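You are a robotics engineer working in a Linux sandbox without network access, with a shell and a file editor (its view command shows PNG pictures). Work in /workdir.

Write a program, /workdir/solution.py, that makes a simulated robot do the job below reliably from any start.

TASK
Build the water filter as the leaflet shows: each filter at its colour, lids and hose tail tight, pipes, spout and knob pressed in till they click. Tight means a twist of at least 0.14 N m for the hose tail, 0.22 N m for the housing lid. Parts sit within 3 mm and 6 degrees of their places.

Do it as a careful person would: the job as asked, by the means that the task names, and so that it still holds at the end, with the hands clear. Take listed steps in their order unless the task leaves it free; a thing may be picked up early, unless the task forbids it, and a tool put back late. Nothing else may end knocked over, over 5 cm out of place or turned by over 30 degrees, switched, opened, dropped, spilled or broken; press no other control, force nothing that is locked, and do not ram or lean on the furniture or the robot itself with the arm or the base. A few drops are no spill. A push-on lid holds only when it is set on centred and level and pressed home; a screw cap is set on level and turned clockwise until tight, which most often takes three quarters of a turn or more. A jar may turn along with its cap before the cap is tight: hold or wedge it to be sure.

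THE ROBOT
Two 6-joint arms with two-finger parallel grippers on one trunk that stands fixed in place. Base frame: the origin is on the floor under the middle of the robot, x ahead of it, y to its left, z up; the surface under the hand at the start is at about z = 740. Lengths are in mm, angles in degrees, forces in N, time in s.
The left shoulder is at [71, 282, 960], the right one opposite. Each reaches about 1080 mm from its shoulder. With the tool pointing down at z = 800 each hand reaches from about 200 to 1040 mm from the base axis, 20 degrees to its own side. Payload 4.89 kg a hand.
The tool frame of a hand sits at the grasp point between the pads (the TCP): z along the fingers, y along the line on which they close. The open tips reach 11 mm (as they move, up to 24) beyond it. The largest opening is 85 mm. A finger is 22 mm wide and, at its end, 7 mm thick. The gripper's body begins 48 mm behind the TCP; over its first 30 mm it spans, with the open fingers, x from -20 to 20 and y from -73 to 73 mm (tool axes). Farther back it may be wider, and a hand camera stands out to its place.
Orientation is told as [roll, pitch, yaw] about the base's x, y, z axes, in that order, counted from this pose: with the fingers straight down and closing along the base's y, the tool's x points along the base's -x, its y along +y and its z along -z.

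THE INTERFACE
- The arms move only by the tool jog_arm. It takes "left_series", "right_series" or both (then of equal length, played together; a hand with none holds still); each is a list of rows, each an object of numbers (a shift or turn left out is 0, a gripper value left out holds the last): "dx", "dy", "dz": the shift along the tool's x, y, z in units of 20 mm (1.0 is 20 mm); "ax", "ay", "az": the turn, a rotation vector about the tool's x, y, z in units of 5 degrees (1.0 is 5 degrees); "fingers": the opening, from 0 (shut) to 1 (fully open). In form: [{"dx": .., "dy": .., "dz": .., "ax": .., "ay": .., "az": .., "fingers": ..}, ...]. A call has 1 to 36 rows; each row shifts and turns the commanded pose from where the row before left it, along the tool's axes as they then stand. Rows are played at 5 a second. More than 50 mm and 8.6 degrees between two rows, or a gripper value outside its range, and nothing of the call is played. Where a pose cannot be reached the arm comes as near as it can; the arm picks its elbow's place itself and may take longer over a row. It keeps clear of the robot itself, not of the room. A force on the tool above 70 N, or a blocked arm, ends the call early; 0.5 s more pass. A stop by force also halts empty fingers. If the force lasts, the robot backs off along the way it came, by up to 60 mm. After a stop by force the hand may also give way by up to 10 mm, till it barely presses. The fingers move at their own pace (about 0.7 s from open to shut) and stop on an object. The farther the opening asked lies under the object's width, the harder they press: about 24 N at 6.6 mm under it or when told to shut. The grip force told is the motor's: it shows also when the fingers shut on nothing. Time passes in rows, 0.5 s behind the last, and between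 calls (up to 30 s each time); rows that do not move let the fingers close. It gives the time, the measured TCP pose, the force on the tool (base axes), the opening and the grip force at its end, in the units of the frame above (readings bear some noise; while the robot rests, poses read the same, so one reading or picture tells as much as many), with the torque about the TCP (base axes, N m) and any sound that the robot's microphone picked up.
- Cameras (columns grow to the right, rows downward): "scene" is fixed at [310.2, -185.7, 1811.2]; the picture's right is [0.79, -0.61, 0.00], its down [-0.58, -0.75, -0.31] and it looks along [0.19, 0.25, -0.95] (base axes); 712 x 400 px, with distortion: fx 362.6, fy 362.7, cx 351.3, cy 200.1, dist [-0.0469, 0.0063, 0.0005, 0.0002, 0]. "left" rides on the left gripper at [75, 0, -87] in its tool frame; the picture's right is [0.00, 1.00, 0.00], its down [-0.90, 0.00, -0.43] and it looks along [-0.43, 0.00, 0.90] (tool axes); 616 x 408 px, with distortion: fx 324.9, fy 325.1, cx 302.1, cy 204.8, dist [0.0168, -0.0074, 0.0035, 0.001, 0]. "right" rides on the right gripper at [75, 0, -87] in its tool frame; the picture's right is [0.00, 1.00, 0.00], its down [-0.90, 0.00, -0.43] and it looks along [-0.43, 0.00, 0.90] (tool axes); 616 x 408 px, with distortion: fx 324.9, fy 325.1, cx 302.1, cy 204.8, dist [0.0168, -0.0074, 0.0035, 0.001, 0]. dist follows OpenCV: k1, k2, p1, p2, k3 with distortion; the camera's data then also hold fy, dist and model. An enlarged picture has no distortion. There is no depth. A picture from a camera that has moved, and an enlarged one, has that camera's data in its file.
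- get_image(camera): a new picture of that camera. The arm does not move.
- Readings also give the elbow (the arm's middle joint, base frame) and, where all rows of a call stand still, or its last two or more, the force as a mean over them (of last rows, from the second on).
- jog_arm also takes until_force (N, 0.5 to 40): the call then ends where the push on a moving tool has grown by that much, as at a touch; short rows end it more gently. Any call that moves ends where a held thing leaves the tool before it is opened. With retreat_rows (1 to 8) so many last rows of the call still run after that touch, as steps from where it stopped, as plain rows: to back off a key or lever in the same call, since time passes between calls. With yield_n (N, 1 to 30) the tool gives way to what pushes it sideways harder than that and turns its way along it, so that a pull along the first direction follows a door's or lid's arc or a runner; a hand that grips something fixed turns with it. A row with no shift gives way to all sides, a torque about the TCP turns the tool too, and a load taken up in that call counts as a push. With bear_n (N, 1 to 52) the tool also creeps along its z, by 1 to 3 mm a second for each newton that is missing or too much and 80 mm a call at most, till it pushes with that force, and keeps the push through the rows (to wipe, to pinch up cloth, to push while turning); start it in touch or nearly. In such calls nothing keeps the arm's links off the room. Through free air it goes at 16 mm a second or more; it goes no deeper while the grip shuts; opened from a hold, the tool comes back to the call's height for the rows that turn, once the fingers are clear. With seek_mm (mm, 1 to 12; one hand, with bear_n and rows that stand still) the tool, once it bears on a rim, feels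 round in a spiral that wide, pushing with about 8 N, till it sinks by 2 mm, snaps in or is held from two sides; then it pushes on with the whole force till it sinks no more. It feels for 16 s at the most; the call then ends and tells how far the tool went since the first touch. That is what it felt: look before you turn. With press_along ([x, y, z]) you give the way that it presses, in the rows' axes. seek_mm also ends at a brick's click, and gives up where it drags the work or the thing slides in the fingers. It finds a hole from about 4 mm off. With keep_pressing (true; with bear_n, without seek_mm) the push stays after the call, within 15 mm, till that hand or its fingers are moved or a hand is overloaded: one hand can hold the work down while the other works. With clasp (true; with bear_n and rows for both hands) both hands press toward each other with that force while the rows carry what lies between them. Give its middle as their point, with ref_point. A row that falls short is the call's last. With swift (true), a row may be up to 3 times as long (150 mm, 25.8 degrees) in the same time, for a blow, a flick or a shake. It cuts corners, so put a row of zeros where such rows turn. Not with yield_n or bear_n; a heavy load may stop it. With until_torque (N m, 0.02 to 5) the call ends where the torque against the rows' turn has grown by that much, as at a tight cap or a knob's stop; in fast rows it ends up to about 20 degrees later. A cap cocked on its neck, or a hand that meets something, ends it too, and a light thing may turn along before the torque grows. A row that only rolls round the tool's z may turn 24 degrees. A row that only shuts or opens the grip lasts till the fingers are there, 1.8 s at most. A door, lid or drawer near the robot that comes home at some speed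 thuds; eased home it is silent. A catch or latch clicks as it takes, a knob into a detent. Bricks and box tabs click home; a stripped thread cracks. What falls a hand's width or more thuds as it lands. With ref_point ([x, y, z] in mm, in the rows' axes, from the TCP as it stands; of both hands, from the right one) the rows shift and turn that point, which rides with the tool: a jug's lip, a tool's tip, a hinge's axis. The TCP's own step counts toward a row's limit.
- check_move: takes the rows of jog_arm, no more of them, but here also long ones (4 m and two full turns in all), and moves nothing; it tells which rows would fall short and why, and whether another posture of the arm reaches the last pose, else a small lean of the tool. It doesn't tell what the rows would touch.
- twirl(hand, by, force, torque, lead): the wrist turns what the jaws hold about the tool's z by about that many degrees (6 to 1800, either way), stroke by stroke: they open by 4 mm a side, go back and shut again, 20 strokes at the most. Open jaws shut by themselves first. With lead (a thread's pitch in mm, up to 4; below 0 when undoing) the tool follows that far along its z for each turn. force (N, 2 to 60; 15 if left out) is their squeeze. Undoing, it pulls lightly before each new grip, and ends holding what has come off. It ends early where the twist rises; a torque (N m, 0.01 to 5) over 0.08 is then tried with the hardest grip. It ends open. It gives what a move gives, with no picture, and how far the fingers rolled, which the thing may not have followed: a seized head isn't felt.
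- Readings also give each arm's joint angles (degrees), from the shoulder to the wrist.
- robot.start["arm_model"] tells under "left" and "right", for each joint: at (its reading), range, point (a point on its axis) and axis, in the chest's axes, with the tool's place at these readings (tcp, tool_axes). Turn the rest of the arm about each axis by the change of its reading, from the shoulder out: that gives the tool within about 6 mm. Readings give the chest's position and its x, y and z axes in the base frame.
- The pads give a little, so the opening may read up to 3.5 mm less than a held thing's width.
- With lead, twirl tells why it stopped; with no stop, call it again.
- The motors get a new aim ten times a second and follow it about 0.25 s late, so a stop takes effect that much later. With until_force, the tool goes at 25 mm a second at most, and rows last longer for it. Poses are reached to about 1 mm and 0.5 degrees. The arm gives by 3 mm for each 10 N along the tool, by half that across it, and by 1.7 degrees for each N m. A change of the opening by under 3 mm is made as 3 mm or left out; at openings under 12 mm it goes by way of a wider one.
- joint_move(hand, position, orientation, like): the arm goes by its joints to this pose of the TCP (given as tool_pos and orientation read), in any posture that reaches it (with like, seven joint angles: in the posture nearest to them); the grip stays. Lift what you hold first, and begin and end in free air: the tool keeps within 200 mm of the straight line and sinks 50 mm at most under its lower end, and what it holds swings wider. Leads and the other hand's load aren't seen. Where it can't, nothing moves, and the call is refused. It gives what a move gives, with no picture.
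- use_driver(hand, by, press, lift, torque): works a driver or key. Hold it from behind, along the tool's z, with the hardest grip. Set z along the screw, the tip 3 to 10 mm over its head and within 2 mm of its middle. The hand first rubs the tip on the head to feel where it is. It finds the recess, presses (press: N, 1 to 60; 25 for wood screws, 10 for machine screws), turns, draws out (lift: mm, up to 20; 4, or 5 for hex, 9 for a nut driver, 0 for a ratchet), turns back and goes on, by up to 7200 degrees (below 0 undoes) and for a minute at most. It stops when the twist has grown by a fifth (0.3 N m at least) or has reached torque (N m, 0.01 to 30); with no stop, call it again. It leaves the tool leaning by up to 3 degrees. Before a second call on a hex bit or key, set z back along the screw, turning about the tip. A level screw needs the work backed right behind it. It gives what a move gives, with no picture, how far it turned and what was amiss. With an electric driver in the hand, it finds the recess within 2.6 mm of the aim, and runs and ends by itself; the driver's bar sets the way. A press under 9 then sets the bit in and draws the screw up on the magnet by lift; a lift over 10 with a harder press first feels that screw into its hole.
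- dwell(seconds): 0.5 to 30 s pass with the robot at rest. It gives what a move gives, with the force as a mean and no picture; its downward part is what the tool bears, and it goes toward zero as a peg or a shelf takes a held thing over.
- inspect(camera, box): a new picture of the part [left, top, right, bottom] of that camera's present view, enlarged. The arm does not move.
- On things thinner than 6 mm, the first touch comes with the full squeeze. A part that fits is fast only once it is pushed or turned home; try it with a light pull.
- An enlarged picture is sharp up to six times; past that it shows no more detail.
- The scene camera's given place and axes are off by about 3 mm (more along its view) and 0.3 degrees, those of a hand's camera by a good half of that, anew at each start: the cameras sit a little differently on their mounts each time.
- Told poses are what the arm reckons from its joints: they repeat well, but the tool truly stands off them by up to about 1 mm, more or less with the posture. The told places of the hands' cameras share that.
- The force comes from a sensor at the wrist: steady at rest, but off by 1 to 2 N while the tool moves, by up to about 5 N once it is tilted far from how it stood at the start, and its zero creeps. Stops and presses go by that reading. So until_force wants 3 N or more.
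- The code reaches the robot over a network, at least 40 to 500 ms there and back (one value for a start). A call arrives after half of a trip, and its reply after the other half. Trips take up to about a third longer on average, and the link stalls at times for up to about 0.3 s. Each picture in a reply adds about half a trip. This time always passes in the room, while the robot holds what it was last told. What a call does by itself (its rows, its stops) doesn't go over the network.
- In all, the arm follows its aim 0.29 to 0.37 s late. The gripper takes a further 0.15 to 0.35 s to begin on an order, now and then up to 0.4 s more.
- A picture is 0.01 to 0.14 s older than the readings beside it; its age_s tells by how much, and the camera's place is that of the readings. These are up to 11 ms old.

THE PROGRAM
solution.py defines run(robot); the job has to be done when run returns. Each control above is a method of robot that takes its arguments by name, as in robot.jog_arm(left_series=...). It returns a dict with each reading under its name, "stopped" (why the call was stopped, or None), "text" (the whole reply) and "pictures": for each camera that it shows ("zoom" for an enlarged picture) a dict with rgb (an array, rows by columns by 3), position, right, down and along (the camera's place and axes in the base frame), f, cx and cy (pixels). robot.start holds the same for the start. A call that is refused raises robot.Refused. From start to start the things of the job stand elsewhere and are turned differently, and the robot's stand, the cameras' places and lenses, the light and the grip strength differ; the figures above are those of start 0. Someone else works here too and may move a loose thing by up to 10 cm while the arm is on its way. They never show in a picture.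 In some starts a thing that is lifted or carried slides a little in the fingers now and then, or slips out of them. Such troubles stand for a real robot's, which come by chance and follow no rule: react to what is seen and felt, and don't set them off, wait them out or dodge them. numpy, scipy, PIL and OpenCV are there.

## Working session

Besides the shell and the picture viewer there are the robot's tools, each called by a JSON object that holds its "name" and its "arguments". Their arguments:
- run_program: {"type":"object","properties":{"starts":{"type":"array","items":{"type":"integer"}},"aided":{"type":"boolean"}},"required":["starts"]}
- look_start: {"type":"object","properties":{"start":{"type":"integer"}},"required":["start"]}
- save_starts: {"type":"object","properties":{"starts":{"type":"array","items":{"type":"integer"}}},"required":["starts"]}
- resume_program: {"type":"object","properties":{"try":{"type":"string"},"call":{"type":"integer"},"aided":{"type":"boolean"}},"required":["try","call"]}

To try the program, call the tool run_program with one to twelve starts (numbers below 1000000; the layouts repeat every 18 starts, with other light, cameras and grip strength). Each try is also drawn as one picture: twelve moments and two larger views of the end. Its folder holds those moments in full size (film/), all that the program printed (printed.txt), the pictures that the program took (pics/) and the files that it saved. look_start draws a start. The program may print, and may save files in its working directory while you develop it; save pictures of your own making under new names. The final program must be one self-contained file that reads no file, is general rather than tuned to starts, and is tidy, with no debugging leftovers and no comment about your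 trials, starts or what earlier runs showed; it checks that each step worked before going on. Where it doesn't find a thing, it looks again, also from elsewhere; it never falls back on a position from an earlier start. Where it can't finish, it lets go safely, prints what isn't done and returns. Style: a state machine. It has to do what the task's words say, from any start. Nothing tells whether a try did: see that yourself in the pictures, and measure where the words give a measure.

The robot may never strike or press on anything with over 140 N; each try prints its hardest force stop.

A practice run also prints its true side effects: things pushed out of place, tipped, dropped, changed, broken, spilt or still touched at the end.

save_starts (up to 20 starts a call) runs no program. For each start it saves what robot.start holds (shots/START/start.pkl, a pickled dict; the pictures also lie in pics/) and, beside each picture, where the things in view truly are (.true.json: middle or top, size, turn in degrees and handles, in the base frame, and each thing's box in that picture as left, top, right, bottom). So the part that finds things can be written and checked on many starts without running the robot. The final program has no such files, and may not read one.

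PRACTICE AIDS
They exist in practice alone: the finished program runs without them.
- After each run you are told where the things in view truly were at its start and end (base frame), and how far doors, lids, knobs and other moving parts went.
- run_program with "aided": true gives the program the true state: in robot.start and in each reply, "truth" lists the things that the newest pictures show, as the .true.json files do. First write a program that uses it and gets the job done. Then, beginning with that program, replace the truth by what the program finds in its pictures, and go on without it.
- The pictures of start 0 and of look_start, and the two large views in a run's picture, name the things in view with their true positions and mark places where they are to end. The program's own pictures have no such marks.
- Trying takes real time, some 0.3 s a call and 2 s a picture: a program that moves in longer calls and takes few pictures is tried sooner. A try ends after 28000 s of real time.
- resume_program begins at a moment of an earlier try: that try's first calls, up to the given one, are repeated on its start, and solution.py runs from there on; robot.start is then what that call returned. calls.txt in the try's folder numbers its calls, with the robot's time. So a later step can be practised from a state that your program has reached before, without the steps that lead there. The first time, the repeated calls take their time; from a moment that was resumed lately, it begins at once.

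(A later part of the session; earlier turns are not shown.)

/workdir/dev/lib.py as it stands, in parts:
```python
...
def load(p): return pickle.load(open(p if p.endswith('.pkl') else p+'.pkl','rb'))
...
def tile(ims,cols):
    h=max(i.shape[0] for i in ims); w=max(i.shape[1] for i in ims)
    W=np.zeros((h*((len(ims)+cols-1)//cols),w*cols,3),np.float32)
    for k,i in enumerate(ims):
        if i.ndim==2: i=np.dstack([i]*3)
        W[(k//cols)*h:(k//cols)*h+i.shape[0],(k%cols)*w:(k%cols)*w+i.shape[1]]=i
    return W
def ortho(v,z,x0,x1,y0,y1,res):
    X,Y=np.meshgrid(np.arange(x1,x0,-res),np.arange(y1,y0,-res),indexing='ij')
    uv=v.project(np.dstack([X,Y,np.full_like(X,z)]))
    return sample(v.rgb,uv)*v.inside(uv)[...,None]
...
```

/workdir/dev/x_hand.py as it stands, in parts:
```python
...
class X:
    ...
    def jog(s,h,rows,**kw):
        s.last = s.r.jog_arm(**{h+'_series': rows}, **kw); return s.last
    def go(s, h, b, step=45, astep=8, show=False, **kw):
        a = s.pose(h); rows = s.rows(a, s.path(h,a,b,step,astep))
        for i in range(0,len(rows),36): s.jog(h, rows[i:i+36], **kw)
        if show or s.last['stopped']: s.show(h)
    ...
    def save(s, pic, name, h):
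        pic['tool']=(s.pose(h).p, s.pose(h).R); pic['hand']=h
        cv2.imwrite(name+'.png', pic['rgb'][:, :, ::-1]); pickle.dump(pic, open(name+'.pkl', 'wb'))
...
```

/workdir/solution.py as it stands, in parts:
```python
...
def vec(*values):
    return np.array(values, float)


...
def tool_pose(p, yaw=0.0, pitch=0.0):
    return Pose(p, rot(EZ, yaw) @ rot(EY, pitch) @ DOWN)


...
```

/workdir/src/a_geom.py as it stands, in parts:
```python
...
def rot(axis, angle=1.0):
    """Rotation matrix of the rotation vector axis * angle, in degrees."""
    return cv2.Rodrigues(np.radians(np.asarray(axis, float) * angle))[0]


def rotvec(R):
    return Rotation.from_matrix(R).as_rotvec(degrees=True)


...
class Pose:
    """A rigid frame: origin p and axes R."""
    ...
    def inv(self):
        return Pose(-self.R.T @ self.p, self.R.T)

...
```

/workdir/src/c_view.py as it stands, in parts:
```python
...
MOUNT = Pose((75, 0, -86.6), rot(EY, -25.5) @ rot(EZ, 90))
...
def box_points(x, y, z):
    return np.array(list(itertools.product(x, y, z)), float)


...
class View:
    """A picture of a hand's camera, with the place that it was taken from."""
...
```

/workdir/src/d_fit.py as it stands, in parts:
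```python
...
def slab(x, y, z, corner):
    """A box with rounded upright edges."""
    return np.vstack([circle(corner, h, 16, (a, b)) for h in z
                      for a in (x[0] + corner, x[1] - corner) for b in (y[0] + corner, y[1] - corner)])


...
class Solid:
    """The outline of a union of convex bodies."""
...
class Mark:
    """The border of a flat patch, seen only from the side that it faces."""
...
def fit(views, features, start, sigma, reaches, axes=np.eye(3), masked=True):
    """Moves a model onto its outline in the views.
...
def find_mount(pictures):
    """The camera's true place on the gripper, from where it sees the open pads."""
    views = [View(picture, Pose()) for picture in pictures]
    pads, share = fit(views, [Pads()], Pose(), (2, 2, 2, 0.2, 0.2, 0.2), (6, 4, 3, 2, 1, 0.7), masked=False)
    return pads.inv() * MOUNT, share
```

View /workdir/dev/v.png

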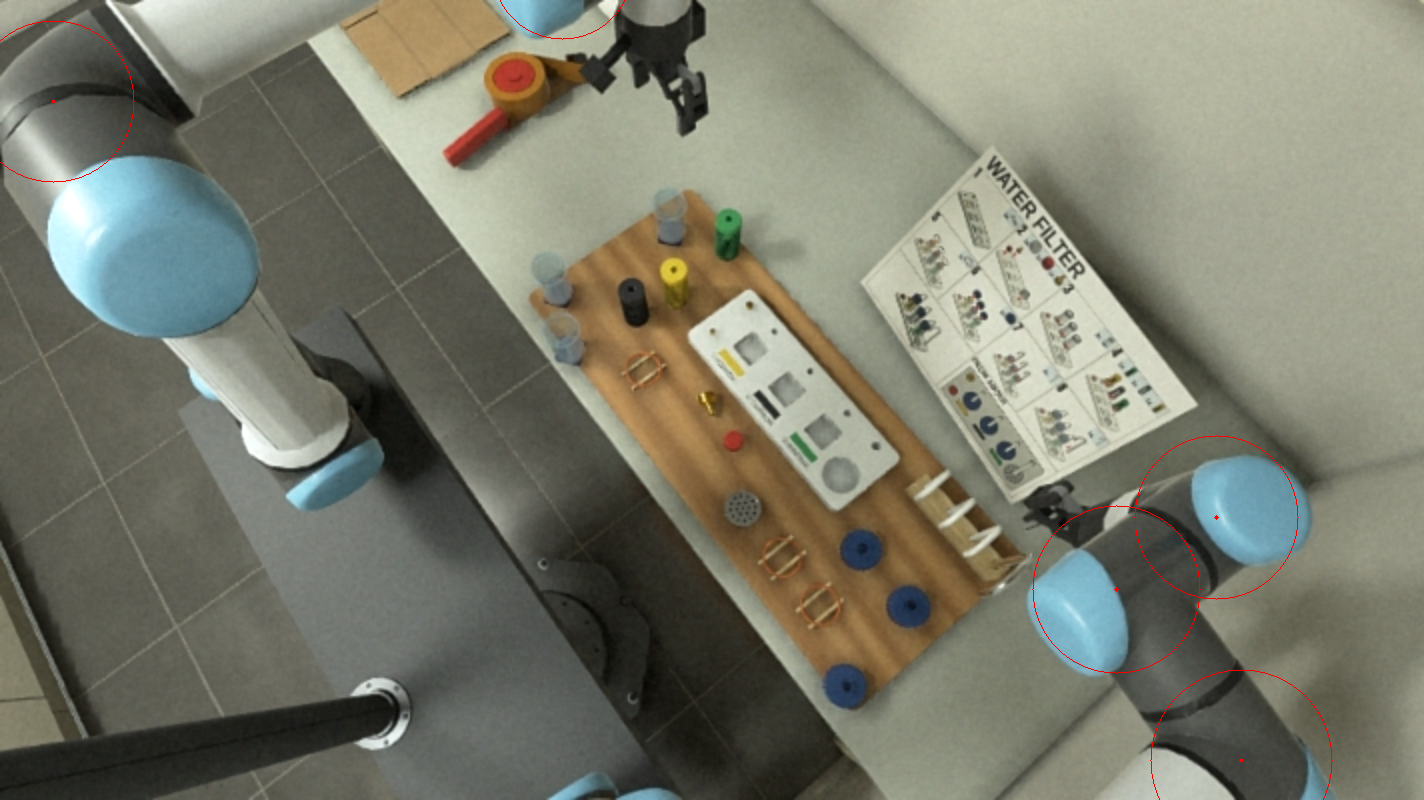

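```bash
cd /workdir; cat > dev/s4.py <<'E'
exec(open('/workdir/dev/lib.py').read())
for f in sorted(glob.glob('runs/010_start18/*.pkl'))[:14]:
    p=load(f); ax=np.column_stack([p[k] for k in ('right','down','along')])
    T=Pose(p['position'],Rotation.from_matrix(ax).as_matrix())*MOUNT.inv()
    d=Pose(*p['tool']).inv()*T
    print(f[-7:],d.p.round(2),rotvec(d.R).round(2),p['position'],p['right'],p.get('age_s'))
print({k:v for k,v in p.items() if k!='rgb'})
E
python3 dev/s4.py; grep -n "check_move" -r runs/*/calls.txt | head -3; sed -n 1,12p runs/010_start18/calls.txt
```

```text
/a2.pkl [-1.17 -0.83 -0.68] [ 0.14 -0.01 -0.03] [ 430.7  -11.5 1021.1] [-0.4984  0.8669  0.0024] 0.045
/l0.pkl [-0.81  0.7  -0.81] [ 0.   -0.08  0.08] [594.  168.6 971.8] [0.8632 0.5048 0.0069] 0.04
/l1.pkl [-0.87 -1.19 -0.49] [0.13 0.02 0.08] [575.3  53.6 969. ] [-0.6629  0.7487  0.003 ] 0.052
/l2.pkl [-0.7  -1.05 -0.43] [0.11 0.01 0.08] [571.4  58.2 969.2] [-0.6063  0.7952 -0.0001] 0.024
/l3.pkl [-0.67 -0.97 -0.56] [ 0.07 -0.01  0.04] [567.9  63.5 969.6] [-0.5368  0.8437  0.0005] 0.049
/p0.pkl [-0.97  0.05 -0.58] [ 0.05 -0.1   0.05] [ 583.1 -220.3 1186.1] [-0.0009  1.     -0.0025] 0.035
/p1.pkl [-1.13 -0.23 -1.34] [ 0.08 -0.11  0.03] [ 580.5  104.2 1054.4] [ 0.0006  1.     -0.0067] 0.05
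/p2.pkl [-1.12 -0.24 -1.33] [ 0.09 -0.11  0.03] [ 580.5  104.2 1054.4] [ 0.0006  1.     -0.0068] 0.039
/s0.pkl [-0.28  0.1   1.04] [ 0.06 -0.12  0.  ] [406.1 159.6 879.4] [ 0.      1.     -0.0011] 0.025
/s1.pkl [0.64 0.17 0.56] [ 0.09 -0.11 -0.  ] [405.8 159.8 868.5] [-0.0001  1.     -0.0015] 0.03
/s2.pkl [0.64 0.17 0.56] [ 0.09 -0.11 -0.  ] [405.8 159.8 868.5] [ 0.      1.     -0.0015] 0.038
/s3.pkl [-0.   -0.39  1.11] [ 0.07 -0.07 -0.01] [ 405.4  159.3 1035.3] [-0.0003  1.     -0.0013] 0.031
/s4.pkl [ 0.37 -0.11  1.18] [ 0.08 -0.09 -0.  ] [555.3  79.9 984.4] [-0.      1.     -0.0013] 0.036
/s5.pkl [ 0.46 -0.02  0.98] [ 0.07 -0.09  0.  ] [555.2  79.9 984.6] [ 0.0001  1.     -0.0013] 0.027
{'position': array([555.2,  79.9, 984.6]), 'right': array([ 0.0001,  1.    , -0.0013]), 'down': array([0.9019, 0.0005, 0.432 ]), 'along': array([ 0.432 , -0.0012, -0.9019]), 'f': 840.2, 'cx': 163.3, 'cy': 119.2, 'age_s': 0.027, 'tool': (array([630.8,  79.8, 899.1]), array([[-1.,  0.,  0.],
       [ 0.,  1.,  0.],
       [ 0.,  0., -1.]])), 'hand': 'left'}
1 1.6 s jog_arm
2 3.8 s jog_arm
3 5.3 s jog_arm
4 6.9 s jog_arm
5 8.1 s jog_arm
6 9.5 s jog_arm
7 11.8 s jog_arm
8 13.1 s jog_arm
9 14.7 s jog_arm
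10 16.9 s jog_arm
11 18.6 s jog_arm
12 19.7 s jog_arm
```

```bash
cd /workdir; cat > dev/s5.py <<'E'
exec(open('/workdir/dev/lib.py').read())
d='/workdir/runs/007_start0/'
def rect(x,y,z=0): return box_points(x,y,(z,))[[0,1,3,2]]
F=[Solid('white',slab((-65,65),(-187.5,167.5),(-23,-1),8),step=3)]+[Mark('dark' if y==0 else 'yellow' if y>0 else 'green',rect((-46,-33),(y-26,y+26))) for y in (85,0,-85)]
def camtool(p):
    ax=np.column_stack([p[k] for k in ('right','down','along')])
    return Pose(p['position'],Rotation.from_matrix(ax).as_matrix())*MOUNT.inv()
for h in 'lr':
    ps=[load(d+f'B{h}{k}') for k in range(7)]
    M,q=find_mount(ps)
    D=[Pose(*p['tool']).inv()*camtool(p) for p in ps]
    mean=Pose(np.mean([e.p for e in D],0),rot(np.mean([rotvec(e.R) for e in D],0)))
    print('mount',(M*MOUNT.inv()).p.round(2),rotvec((M*MOUNT.inv()).R).round(2),'told',mean.p.round(2),rotvec(mean.R).round(2),'sd',np.std([e.p for e in D],0).round(2),np.std([rotvec(e.R) for e in D],0).round(2))
    for name,f in (('tool',lambda p:Pose(*p['tool'])),('cam',lambda p:camtool(p)*mean.inv())):
        o=[]
        for p in ps:
            B,q=fit([View(p,f(p),M)],F[1:],Pose((630.5,19.7,773.3)),(3,3,3,0,0,1),(4,2,1,.6)); o.append(np.r_[B.p,B.yaw,q])
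        o=np.array(o); print(name); print(o.round(2).T[:4], o.std(0).round(2))
E
python3 dev/s5.py
```

```text
mount [-0.27 -1.74  1.77] [0.08 0.02 0.02] told [ 0.17 -0.07  0.14] [ 0.03 -0.02  0.04] sd [0.16 0.27 0.15] [0.05 0.07 0.02]
tool
[[631.38 630.   630.89 630.59 631.74 631.19 630.28]
 [ 20.27  20.01  19.23  19.34  20.32  20.57  20.21]
 [771.89 772.61 771.85 771.96 771.37 771.8  772.29]
 [ -0.13   0.28  -0.35  -0.3    0.48  -0.13   0.04]] [0.57 0.47 0.36 0.28 0.09]
cam
[[631.25 630.43 630.81 630.61 631.8  630.74 630.37]
 [ 19.75  20.41  18.91  19.12  20.32  20.59  19.6 ]
 [771.83 772.49 771.9  771.93 771.46 771.67 771.67]
 [ -0.15   0.29  -0.35  -0.3    0.47   0.01   0.02]] [0.47 0.6  0.3  0.28 0.1 ]
mount [-0.32  0.83  1.01] [-0.02  0.05 -0.01] told [-0.44  0.06 -0.61] [ 0.03 -0.01  0.05] sd [0.4 0.7 0.2] [0.06 0.04 0.03]
tool
[[631.79 629.18 631.2  629.34 634.09 631.15 629.22]
 [ 19.81  20.44  19.16  19.7   19.34  20.62  20.16]
 [769.49 769.85 769.84 769.3  768.9  768.7  769.7 ]
 [ -0.     0.48   0.04  -0.6   -0.04  -0.06   0.01]] [1.66 0.5  0.42 0.29 0.06]
cam
[[632.05 629.08 631.83 630.66 634.4  631.08 630.33]
 [ 19.44  20.03  19.94  20.16  19.48  20.94  19.55]
 [769.5  770.07 769.77 769.37 768.73 768.39 769.47]
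 [  0.04  -0.14   0.02  -0.62   0.03   0.61  -0.03]] [1.55 0.49 0.54 0.33 0.04]
```

```bash
cd /workdir; cat > dev/e3.py <<'E'
def run(robot):
    x = X(robot); T=[]
    def shot(h,name):
        r=robot.get_image(camera=h); p=r['pictures'][h]; p['truth']=r.get('truth'); x.save(p,name,h); return r.get('truth')
    x.go('right',tool_pose((330,-400,1100)))
    x.go('left',tool_pose((505,0,1143))); t=shot('left','B0')
    t=t['things'] if isinstance(t,dict) else t
    t0=robot.start['truth']; t0=t0['things'] if isinstance(t0,dict) else t0
    s=sorted([k['centre'] for k in t+t0 if k['name']=='housing seal'],key=lambda p:-p[1])[0]
    B=vec(s[0]+150,s[1]-165,0)
    for k,p in enumerate([(-165,150),(-165,430),(20,400),(0,60)]):
        x.go('left',tool_pose(B+(*p,1090))); shot('left',f'L{k}')
    x.go('left',tool_pose((330,450,1100)))
    for k,p in enumerate([(-165,-130),(-165,-370),(-40,-300)]):
        x.go('right',tool_pose(B+(*p,1090))); shot('right',f'R{k}')
    h='right'; x.go(h,tool_pose(B+(-40,-60,1000))); x.go(h,tool_pose(B+(-40,-60,860))); rng=np.random.default_rng(1); at=np.zeros(3)
    for k in range(10):
        to=rng.uniform(-6,6,3)*(k%3>0); d=(to-at)/20; at=to
        x.jog(h,[dict(dx=float(d[0]),dy=float(d[1]),dz=float(d[2]))])
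        p=robot.inspect(camera=h,box=[150,60,450,260])['pictures']['zoom']; p['cmd']=to; x.save(p,f'N{k}',h)
    pickle.dump(B,open('B.pkl','wb'))
    r=robot.check_move(left_series=[{'dx':-40.0},{'dy':-20.0}]); print({k:v for k,v in r.items() if k!='pictures'})
    r=robot.check_move(left_series=[{'dx':-4.0}]); print({k:v for k,v in r.items() if k!='pictures'})
E
cat src/*.py dev/x_hand.py dev/e3.py > solution.py
```

```text
(no output)
```

{"name": "run_program", "arguments": {"starts": [19], "aided": true}}

```text
start 19: the program ran to its end; ended at 36 s after 42 calls; force stops 0; side effects: none; picture: runs/011_start19/film.png
truly, at the start (base frame, mm): drip cup middle [463.0, -186.0, 763.0], turned 1.0 degrees; filter housing middle [844.0, 228.0, 766.0], turned -124.0 degrees; sediment filter middle [566.0, 158.0, 798.0], turned -88.0 degrees; housing seal middle [481.0, 85.0, 761.0], turned -90.0 degrees; filter housing middle [531.0, 294.0, 802.0], turned 75.0 degrees; carbon filter middle [507.0, 167.0, 798.0], turned -172.0 degrees; housing seal middle [466.0, -268.0, 761.0], turned -90.0 degrees; filter housing middle [429.0, 256.0, 802.0], turned 106.0 degrees; mineral filter middle [671.0, 132.0, 798.0], turned -116.0 degrees; housing seal middle [466.0, -352.0, 761.0], turned -90.0 degrees; hose tail middle [466.0, 7.0, 763.0], turned 67.0 degrees; flow knob middle [482.0, -63.0, 760.0], turned -147.0 degrees; housing lid middle [548.0, -355.0, 768.0], turned 9.0 degrees; link pipe middle [661.0, -321.0, 835.0], turned -90.0 degrees; housing lid middle [561.0, -430.0, 768.0], turned -90.0 degrees; link pipe middle [661.0, -367.0, 835.0], turned -90.0 degrees
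truly, at the end (base frame, mm): drip cup middle [463.0, -186.0, 763.0], turned 1.0 degrees; filter housing middle [844.0, 228.0, 766.0], turned -124.0 degrees; sediment filter middle [566.0, 158.0, 798.0], turned -88.0 degrees; housing seal middle [481.0, 85.0, 761.0], turned -90.0 degrees; filter housing middle [531.0, 294.0, 802.0], turned 75.0 degrees; carbon filter middle [507.0, 167.0, 798.0], turned -172.0 degrees; housing seal middle [466.0, -268.0, 761.0], turned -90.0 degrees; filter housing middle [429.0, 256.0, 802.0], turned 106.0 degrees; mineral filter middle [671.0, 132.0, 798.0], turned -116.0 degrees; housing seal middle [466.0, -352.0, 761.0], turned -90.0 degrees; hose tail middle [466.0, 7.0, 763.0], turned 67.0 degrees; flow knob middle [482.0, -63.0, 760.0], turned -147.0 degrees; housing lid middle [548.0, -355.0, 768.0], turned 9.0 degrees; link pipe middle [661.0, -321.0, 835.0], turned -90.0 degrees; link pipe middle [661.0, -367.0, 835.0], turned -90.0 degrees; housing lid middle [466.0, -440.0, 768.0], turned -90.0 degrees
name': 'link pipe', 'centre': [661.0, -367.0, 835.0], 'size': [8.0, 57.0, 163.0], 'yaw': -90.0, 'tilt': 1, 'foot_top_z': [753.0, 917.0]}]}
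{'stopped': None, 'text': 'every row is in reach', 'every row is in reach': '', 'truth': [{'name': 'drip cup', 'centre': [463.0, -186.0, 763.0], 'size': [52.0, 52.0, 26.0], 'yaw': 1.0, 'tilt': 0, 'foot_top_z': [750.0, 776.0]}, {'name': 'filter housing', 'centre': [844.0, 228.0, 766.0], 'size': [56.0, 56.0, 104.0], 'yaw': -124.0, 'tilt': 87, 'foot_top_z': [734.0, 798.0]}, {'name': 'sediment filter', 'centre': [566.0, 158.0, 798.0], 'size': [41.0, 41.0, 96.0], 'yaw': -88.0, 'tilt': 0, 'foot_top_z': [750.0, 846.0]}, {'name': 'housing seal', 'centre': [481.0, 85.0, 761.0], 'size': [56.0, 56.0, 4.0], 'yaw': -90.0, 'tilt': 0, 'foot_top_z': [759.0, 762.0]}, {'name': 'filter housing', 'centre': [531.0, 294.0, 802.0], 'size': [56.0, 56.0, 104.0], 'yaw': 75.0, 'tilt': 0, 'foot_top_z': [750.0, 854.0]}, {'name': 'carbon filter', 'centre': [507.0, 167.0, 798.0], 'size': [41.0, 41.0, 96.0], 'yaw': -172.0, 'tilt': 0, 'foot_top_z': [750.0, 846.0]}, {'name': 'housing seal', 'centre': [466.0, -268.0, 761.0], 'size': [56.0, 56.0, 4.0], 'yaw': -90.0, 'tilt': 0, 'foot_top_z': [759.0, 762.0]}, {'name': 'filter housing', 'centre': [429.0, 256.0, 802.0], 'size': [56.0, 56.0, 104.0], 'yaw': 106.0, 'tilt': 0, 'foot_top_z': [750.0, 854.0]}, {'name': 'mineral filter', 'centre': [671.0, 132.0, 798.0], 'size': [41.0, 41.0, 96.0], 'yaw': -116.0, 'tilt': 0, 'foot_top_z': [750.0, 846.0]}, {'name': 'housing seal', 'centre': [466.0, -352.0, 761.0], 'size': [56.0, 56.0, 4.0], 'yaw': -90.0, 'tilt': 0, 'foot_top_z': [759.0, 762.0]}, {'name': 'hose tail', 'centre': [466.0, 7.0, 763.0], 'size': [26.0, 26.0, 35.0], 'yaw': 67.0, 'tilt': 90, 'foot_top_z': [750.0, 776.0]}, {'name': 'flow knob', 'centre': [482.0, -63.0, 760.0], 'size': [30.0, 30.0, 20.0], 'yaw': -147.0, 'tilt': 0, 'foot_top_z': [750.0, 770.0]}, {'name':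 'housing lid', 'centre': [548.0, -355.0, 768.0], 'size': [58.0, 58.0, 36.0], 'yaw': 9.0, 'tilt': 0, 'foot_top_z': [750.0, 786.0]}, {'name': 'link pipe', 'centre': [661.0, -321.0, 835.0], 'size': [8.0, 57.0, 163.0], 'yaw': -90.0, 'tilt': 1, 'foot_top_z': [753.0, 917.0]}, {'name': 'housing lid', 'centre': [561.0, -430.0, 768.0], 'size': [58.0, 58.0, 36.0], 'yaw': -90.0, 'tilt': 0, 'foot_top_z': [750.0, 786.0]}, {'name': 'link pipe', 'centre': [661.0, -367.0, 835.0], 'size': [8.0, 57.0, 163.0], 'yaw': -90.0, 'tilt': 1, 'foot_top_z': [753.0, 917.0]}]}
```

```bash
cd /workdir; cut -c1-600 runs/011_start19/printed.txt; cat > dev/s6.py <<'E'
exec(open('/workdir/dev/lib.py').read())
d='/workdir/runs/011_start19/'
def camtool(p):
    ax=np.column_stack([p[k] for k in ('right','down','along')])
    return Pose(p['position'],Rotation.from_matrix(ax).as_matrix())*MOUNT.inv()
ps=[load(d+f'N{k}') for k in range(10)]
T0=Pose(*ps[0]['tool'])
g=[cv2.cvtColor(p['rgb'],cv2.COLOR_RGB2GRAY).astype(np.float32) for p in ps]
for k,p in enumerate(ps):
    print(k,p['cmd'].round(2),'tool',((T0.inv()*Pose(*p['tool'])).p-p['cmd']).round(2),rotvec((T0.inv()*Pose(*p['tool'])).R).round(2),'cam',((camtool(ps[0]).inv()*camtool(p)).p-p['cmd']).round(2),rotvec((camtool(ps[0]).inv()*camtool(p)).R).round(2))
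for name,f in (('tool',lambda p:Pose(*p['tool'])),('cam',camtool),('cmd',lambda p:T0*Pose(p['cmd']))):
    O=[cv2.cvtColor(ortho(View(p,f(p)),773,575,610,-165,-120,.1),cv2.COLOR_RGB2GRAY) for p in ps]
    o=[]
    for b in O:
        W=np.eye(2,3,dtype=np.float32); cv2.findTransformECC(O[0],b,W,cv2.MOTION_TRANSLATION,(3,100,1e-6),None,15); o.append(W[:,2]*.1)
    print(name,np.array(o).T.round(2),np.std(o,0))
save(tile([load(d+n)['rgb'][::-1,::-1] for n in 'B0 L0 L1 L2 L3 R0 R1 R2 N0'.split()],3)*1.2)
E
python3 dev/s6.py
```

```text
{'stopped': None, 'text': 'left hand would fall short: row 1, 2 (row 1: joint 3 at its end (1 is at the shoulder); short by 237.0 mm and 0.0 degrees; no clear posture reaches the last pose from here)', 'left hand would fall short': 'row 1, 2 (row 1: joint 3 at its end (1 is at the shoulder); short by 237.0 mm and 0.0 degrees; no clear posture reaches the last pose from here)', 'truth': [{'name': 'drip cup', 'centre': [463.0, -186.0, 763.0], 'size': [52.0, 52.0, 26.0], 'yaw': 1.0, 'tilt': 0, 'foot_top_z': [750.0, 776.0]}, {'name': 'filter housing', 'centre': [844.0, 228.0, 766.0], 'size': [56.0
{'stopped': None, 'text': 'every row is in reach', 'every row is in reach': '', 'truth': [{'name': 'drip cup', 'centre': [463.0, -186.0, 763.0], 'size': [52.0, 52.0, 26.0], 'yaw': 1.0, 'tilt': 0, 'foot_top_z': [750.0, 776.0]}, {'name': 'filter housing', 'centre': [844.0, 228.0, 766.0], 'size': [56.0, 56.0, 104.0], 'yaw': -124.0, 'tilt': 87, 'foot_top_z': [734.0, 798.0]}, {'name': 'sediment filter', 'centre': [566.0, 158.0, 798.0], 'size': [41.0, 41.0, 96.0], 'yaw': -88.0, 'tilt': 0, 'foot_top_z': [750.0, 846.0]}, {'name': 'housing seal', 'centre': [481.0, 85.0, 761.0], 'size': [56.0, 56.0, 4.0
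0 [ 0.  0. -0.] tool [0. 0. 0.] [0. 0. 0.] cam [0. 0. 0.] [0. 0. 0.]
1 [ 5.38 -2.26 -0.92] tool [-0.49 -0.05 -0.4 ] [0. 0. 0.] cam [ 0.41 -0.04 -0.6 ] [-0.02 -0.    0.02]
2 [ 3.93 -1.09  0.6 ] tool [-0.13 -0.22 -0.11] [0. 0. 0.] cam [ 0.49 -0.32 -0.39] [0.   0.01 0.  ]
3 [-0.  0.  0.] tool [-0.1 -0.1 -0.6] [0. 0. 0.] cam [ 0.13 -0.4  -0.87] [ 0.01  0.02 -0.01]
4 [-2.04  3.46 -2.36] tool [ 0.04 -0.25 -0.33] [ 0.1 -0.  -0. ] cam [ 0.57 -0.41 -0.7 ] [0.02 0.02 0.01]
5 [-0.56 -4.39 -1.16] tool [ 0.34  0.4  -0.64] [0. 0. 0.] cam [ 0.65  0.3  -0.85] [-0.01 -0.    0.01]
6 [-0. -0.  0.] tool [-0.2 -0.1 -0.9] [ 0.1 -0.  -0. ] cam [ 0.31 -0.05 -0.99] [0.02 0.01 0.02]
7 [-2.64 -0.18  5.77] tool [ 0.45 -0.73 -0.66] [0. 0. 0.] cam [ 0.81 -0.87 -0.61] [0.01 0.04 0.01]
8 [5.54 2.7  0.49] tool [ 0.46 -0.41 -0.41] [-0.  -0.1 -0. ] cam [ 0.79 -0.38 -0.76] [-0.02 -0.04  0.  ]
9 [-0. -0.  0.] tool [ 0.3 -0.2  0.1] [0. 0. 0.] cam [ 0.96 -0.6   0.15] [0.   0.04 0.  ]
tool [[-0.    0.09  0.11 -0.08  0.06  0.09  0.14  0.13  0.03 -0.12]
 [ 0.   -0.03 -0.27 -0.26 -0.21 -0.08 -0.44 -0.34 -0.14 -0.4 ]] [0.08455298 0.14545673]
cam [[-0.    0.05  0.22  0.26  0.13  0.17 -0.04  0.28  0.    0.28]
 [-0.    0.8   0.24 -0.08  0.25  0.16  0.06  0.13  0.11  0.36]] [0.11700264 0.23376976]
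cmd [[-0.    0.02 -0.12 -0.21 -0.37  0.46 -0.17 -0.63 -0.41 -0.32]
 [ 0.    0.65 -0.09  0.1  -0.11 -0.15  0.16 -0.51 -0.26 -0.74]] [0.2838958  0.35786757]
```

View /workdir/dev/v.png

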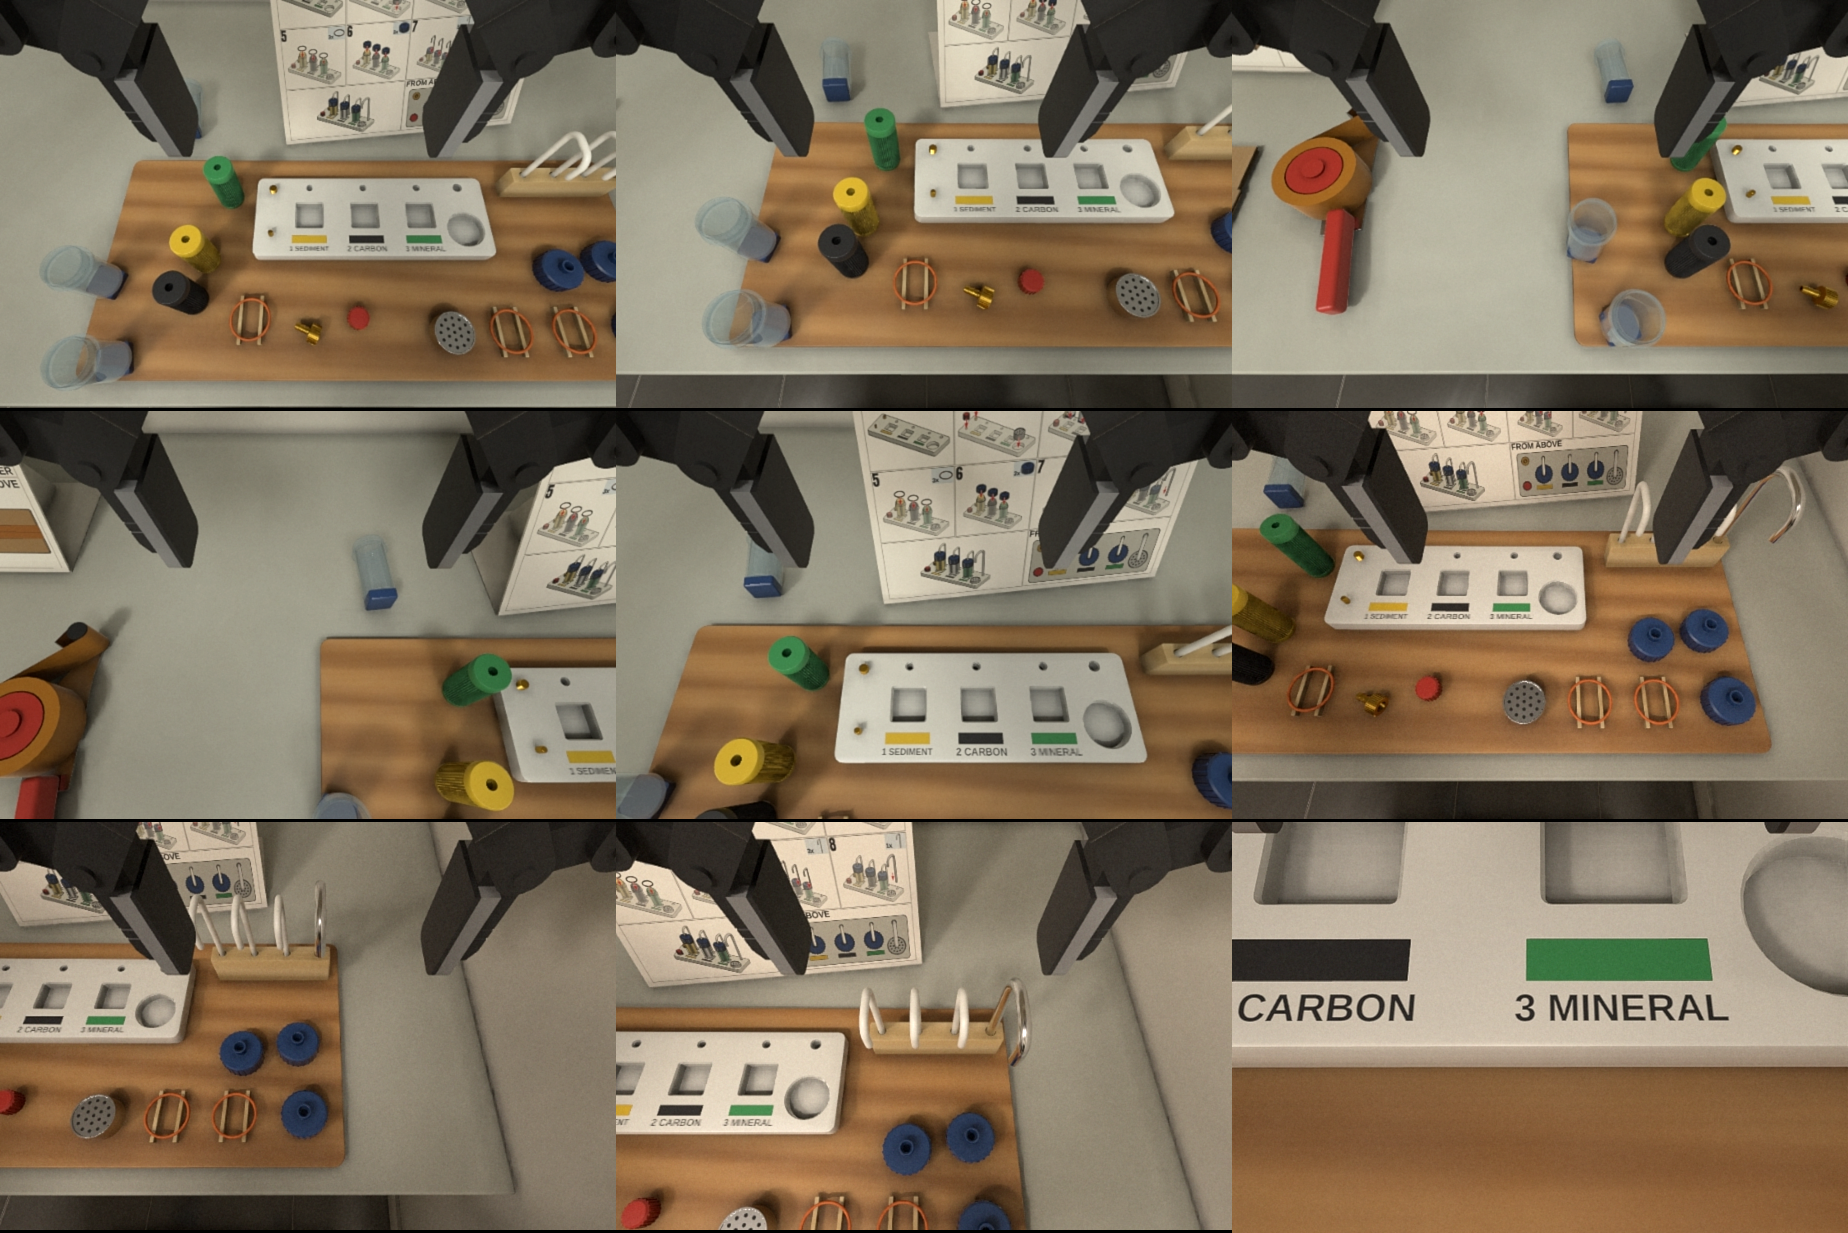

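```bash
cd /workdir; python3 - <<'E'
s=open('dev/e3.py').read()
s=s.split("    h='right'; x.go")[0]+"    pickle.dump(B,open('B.pkl','wb'))\n"
open('dev/e3.py','w').write(s)
E
cat src/*.py dev/x_hand.py dev/e3.py > solution.py
```

```text
(no output)
```

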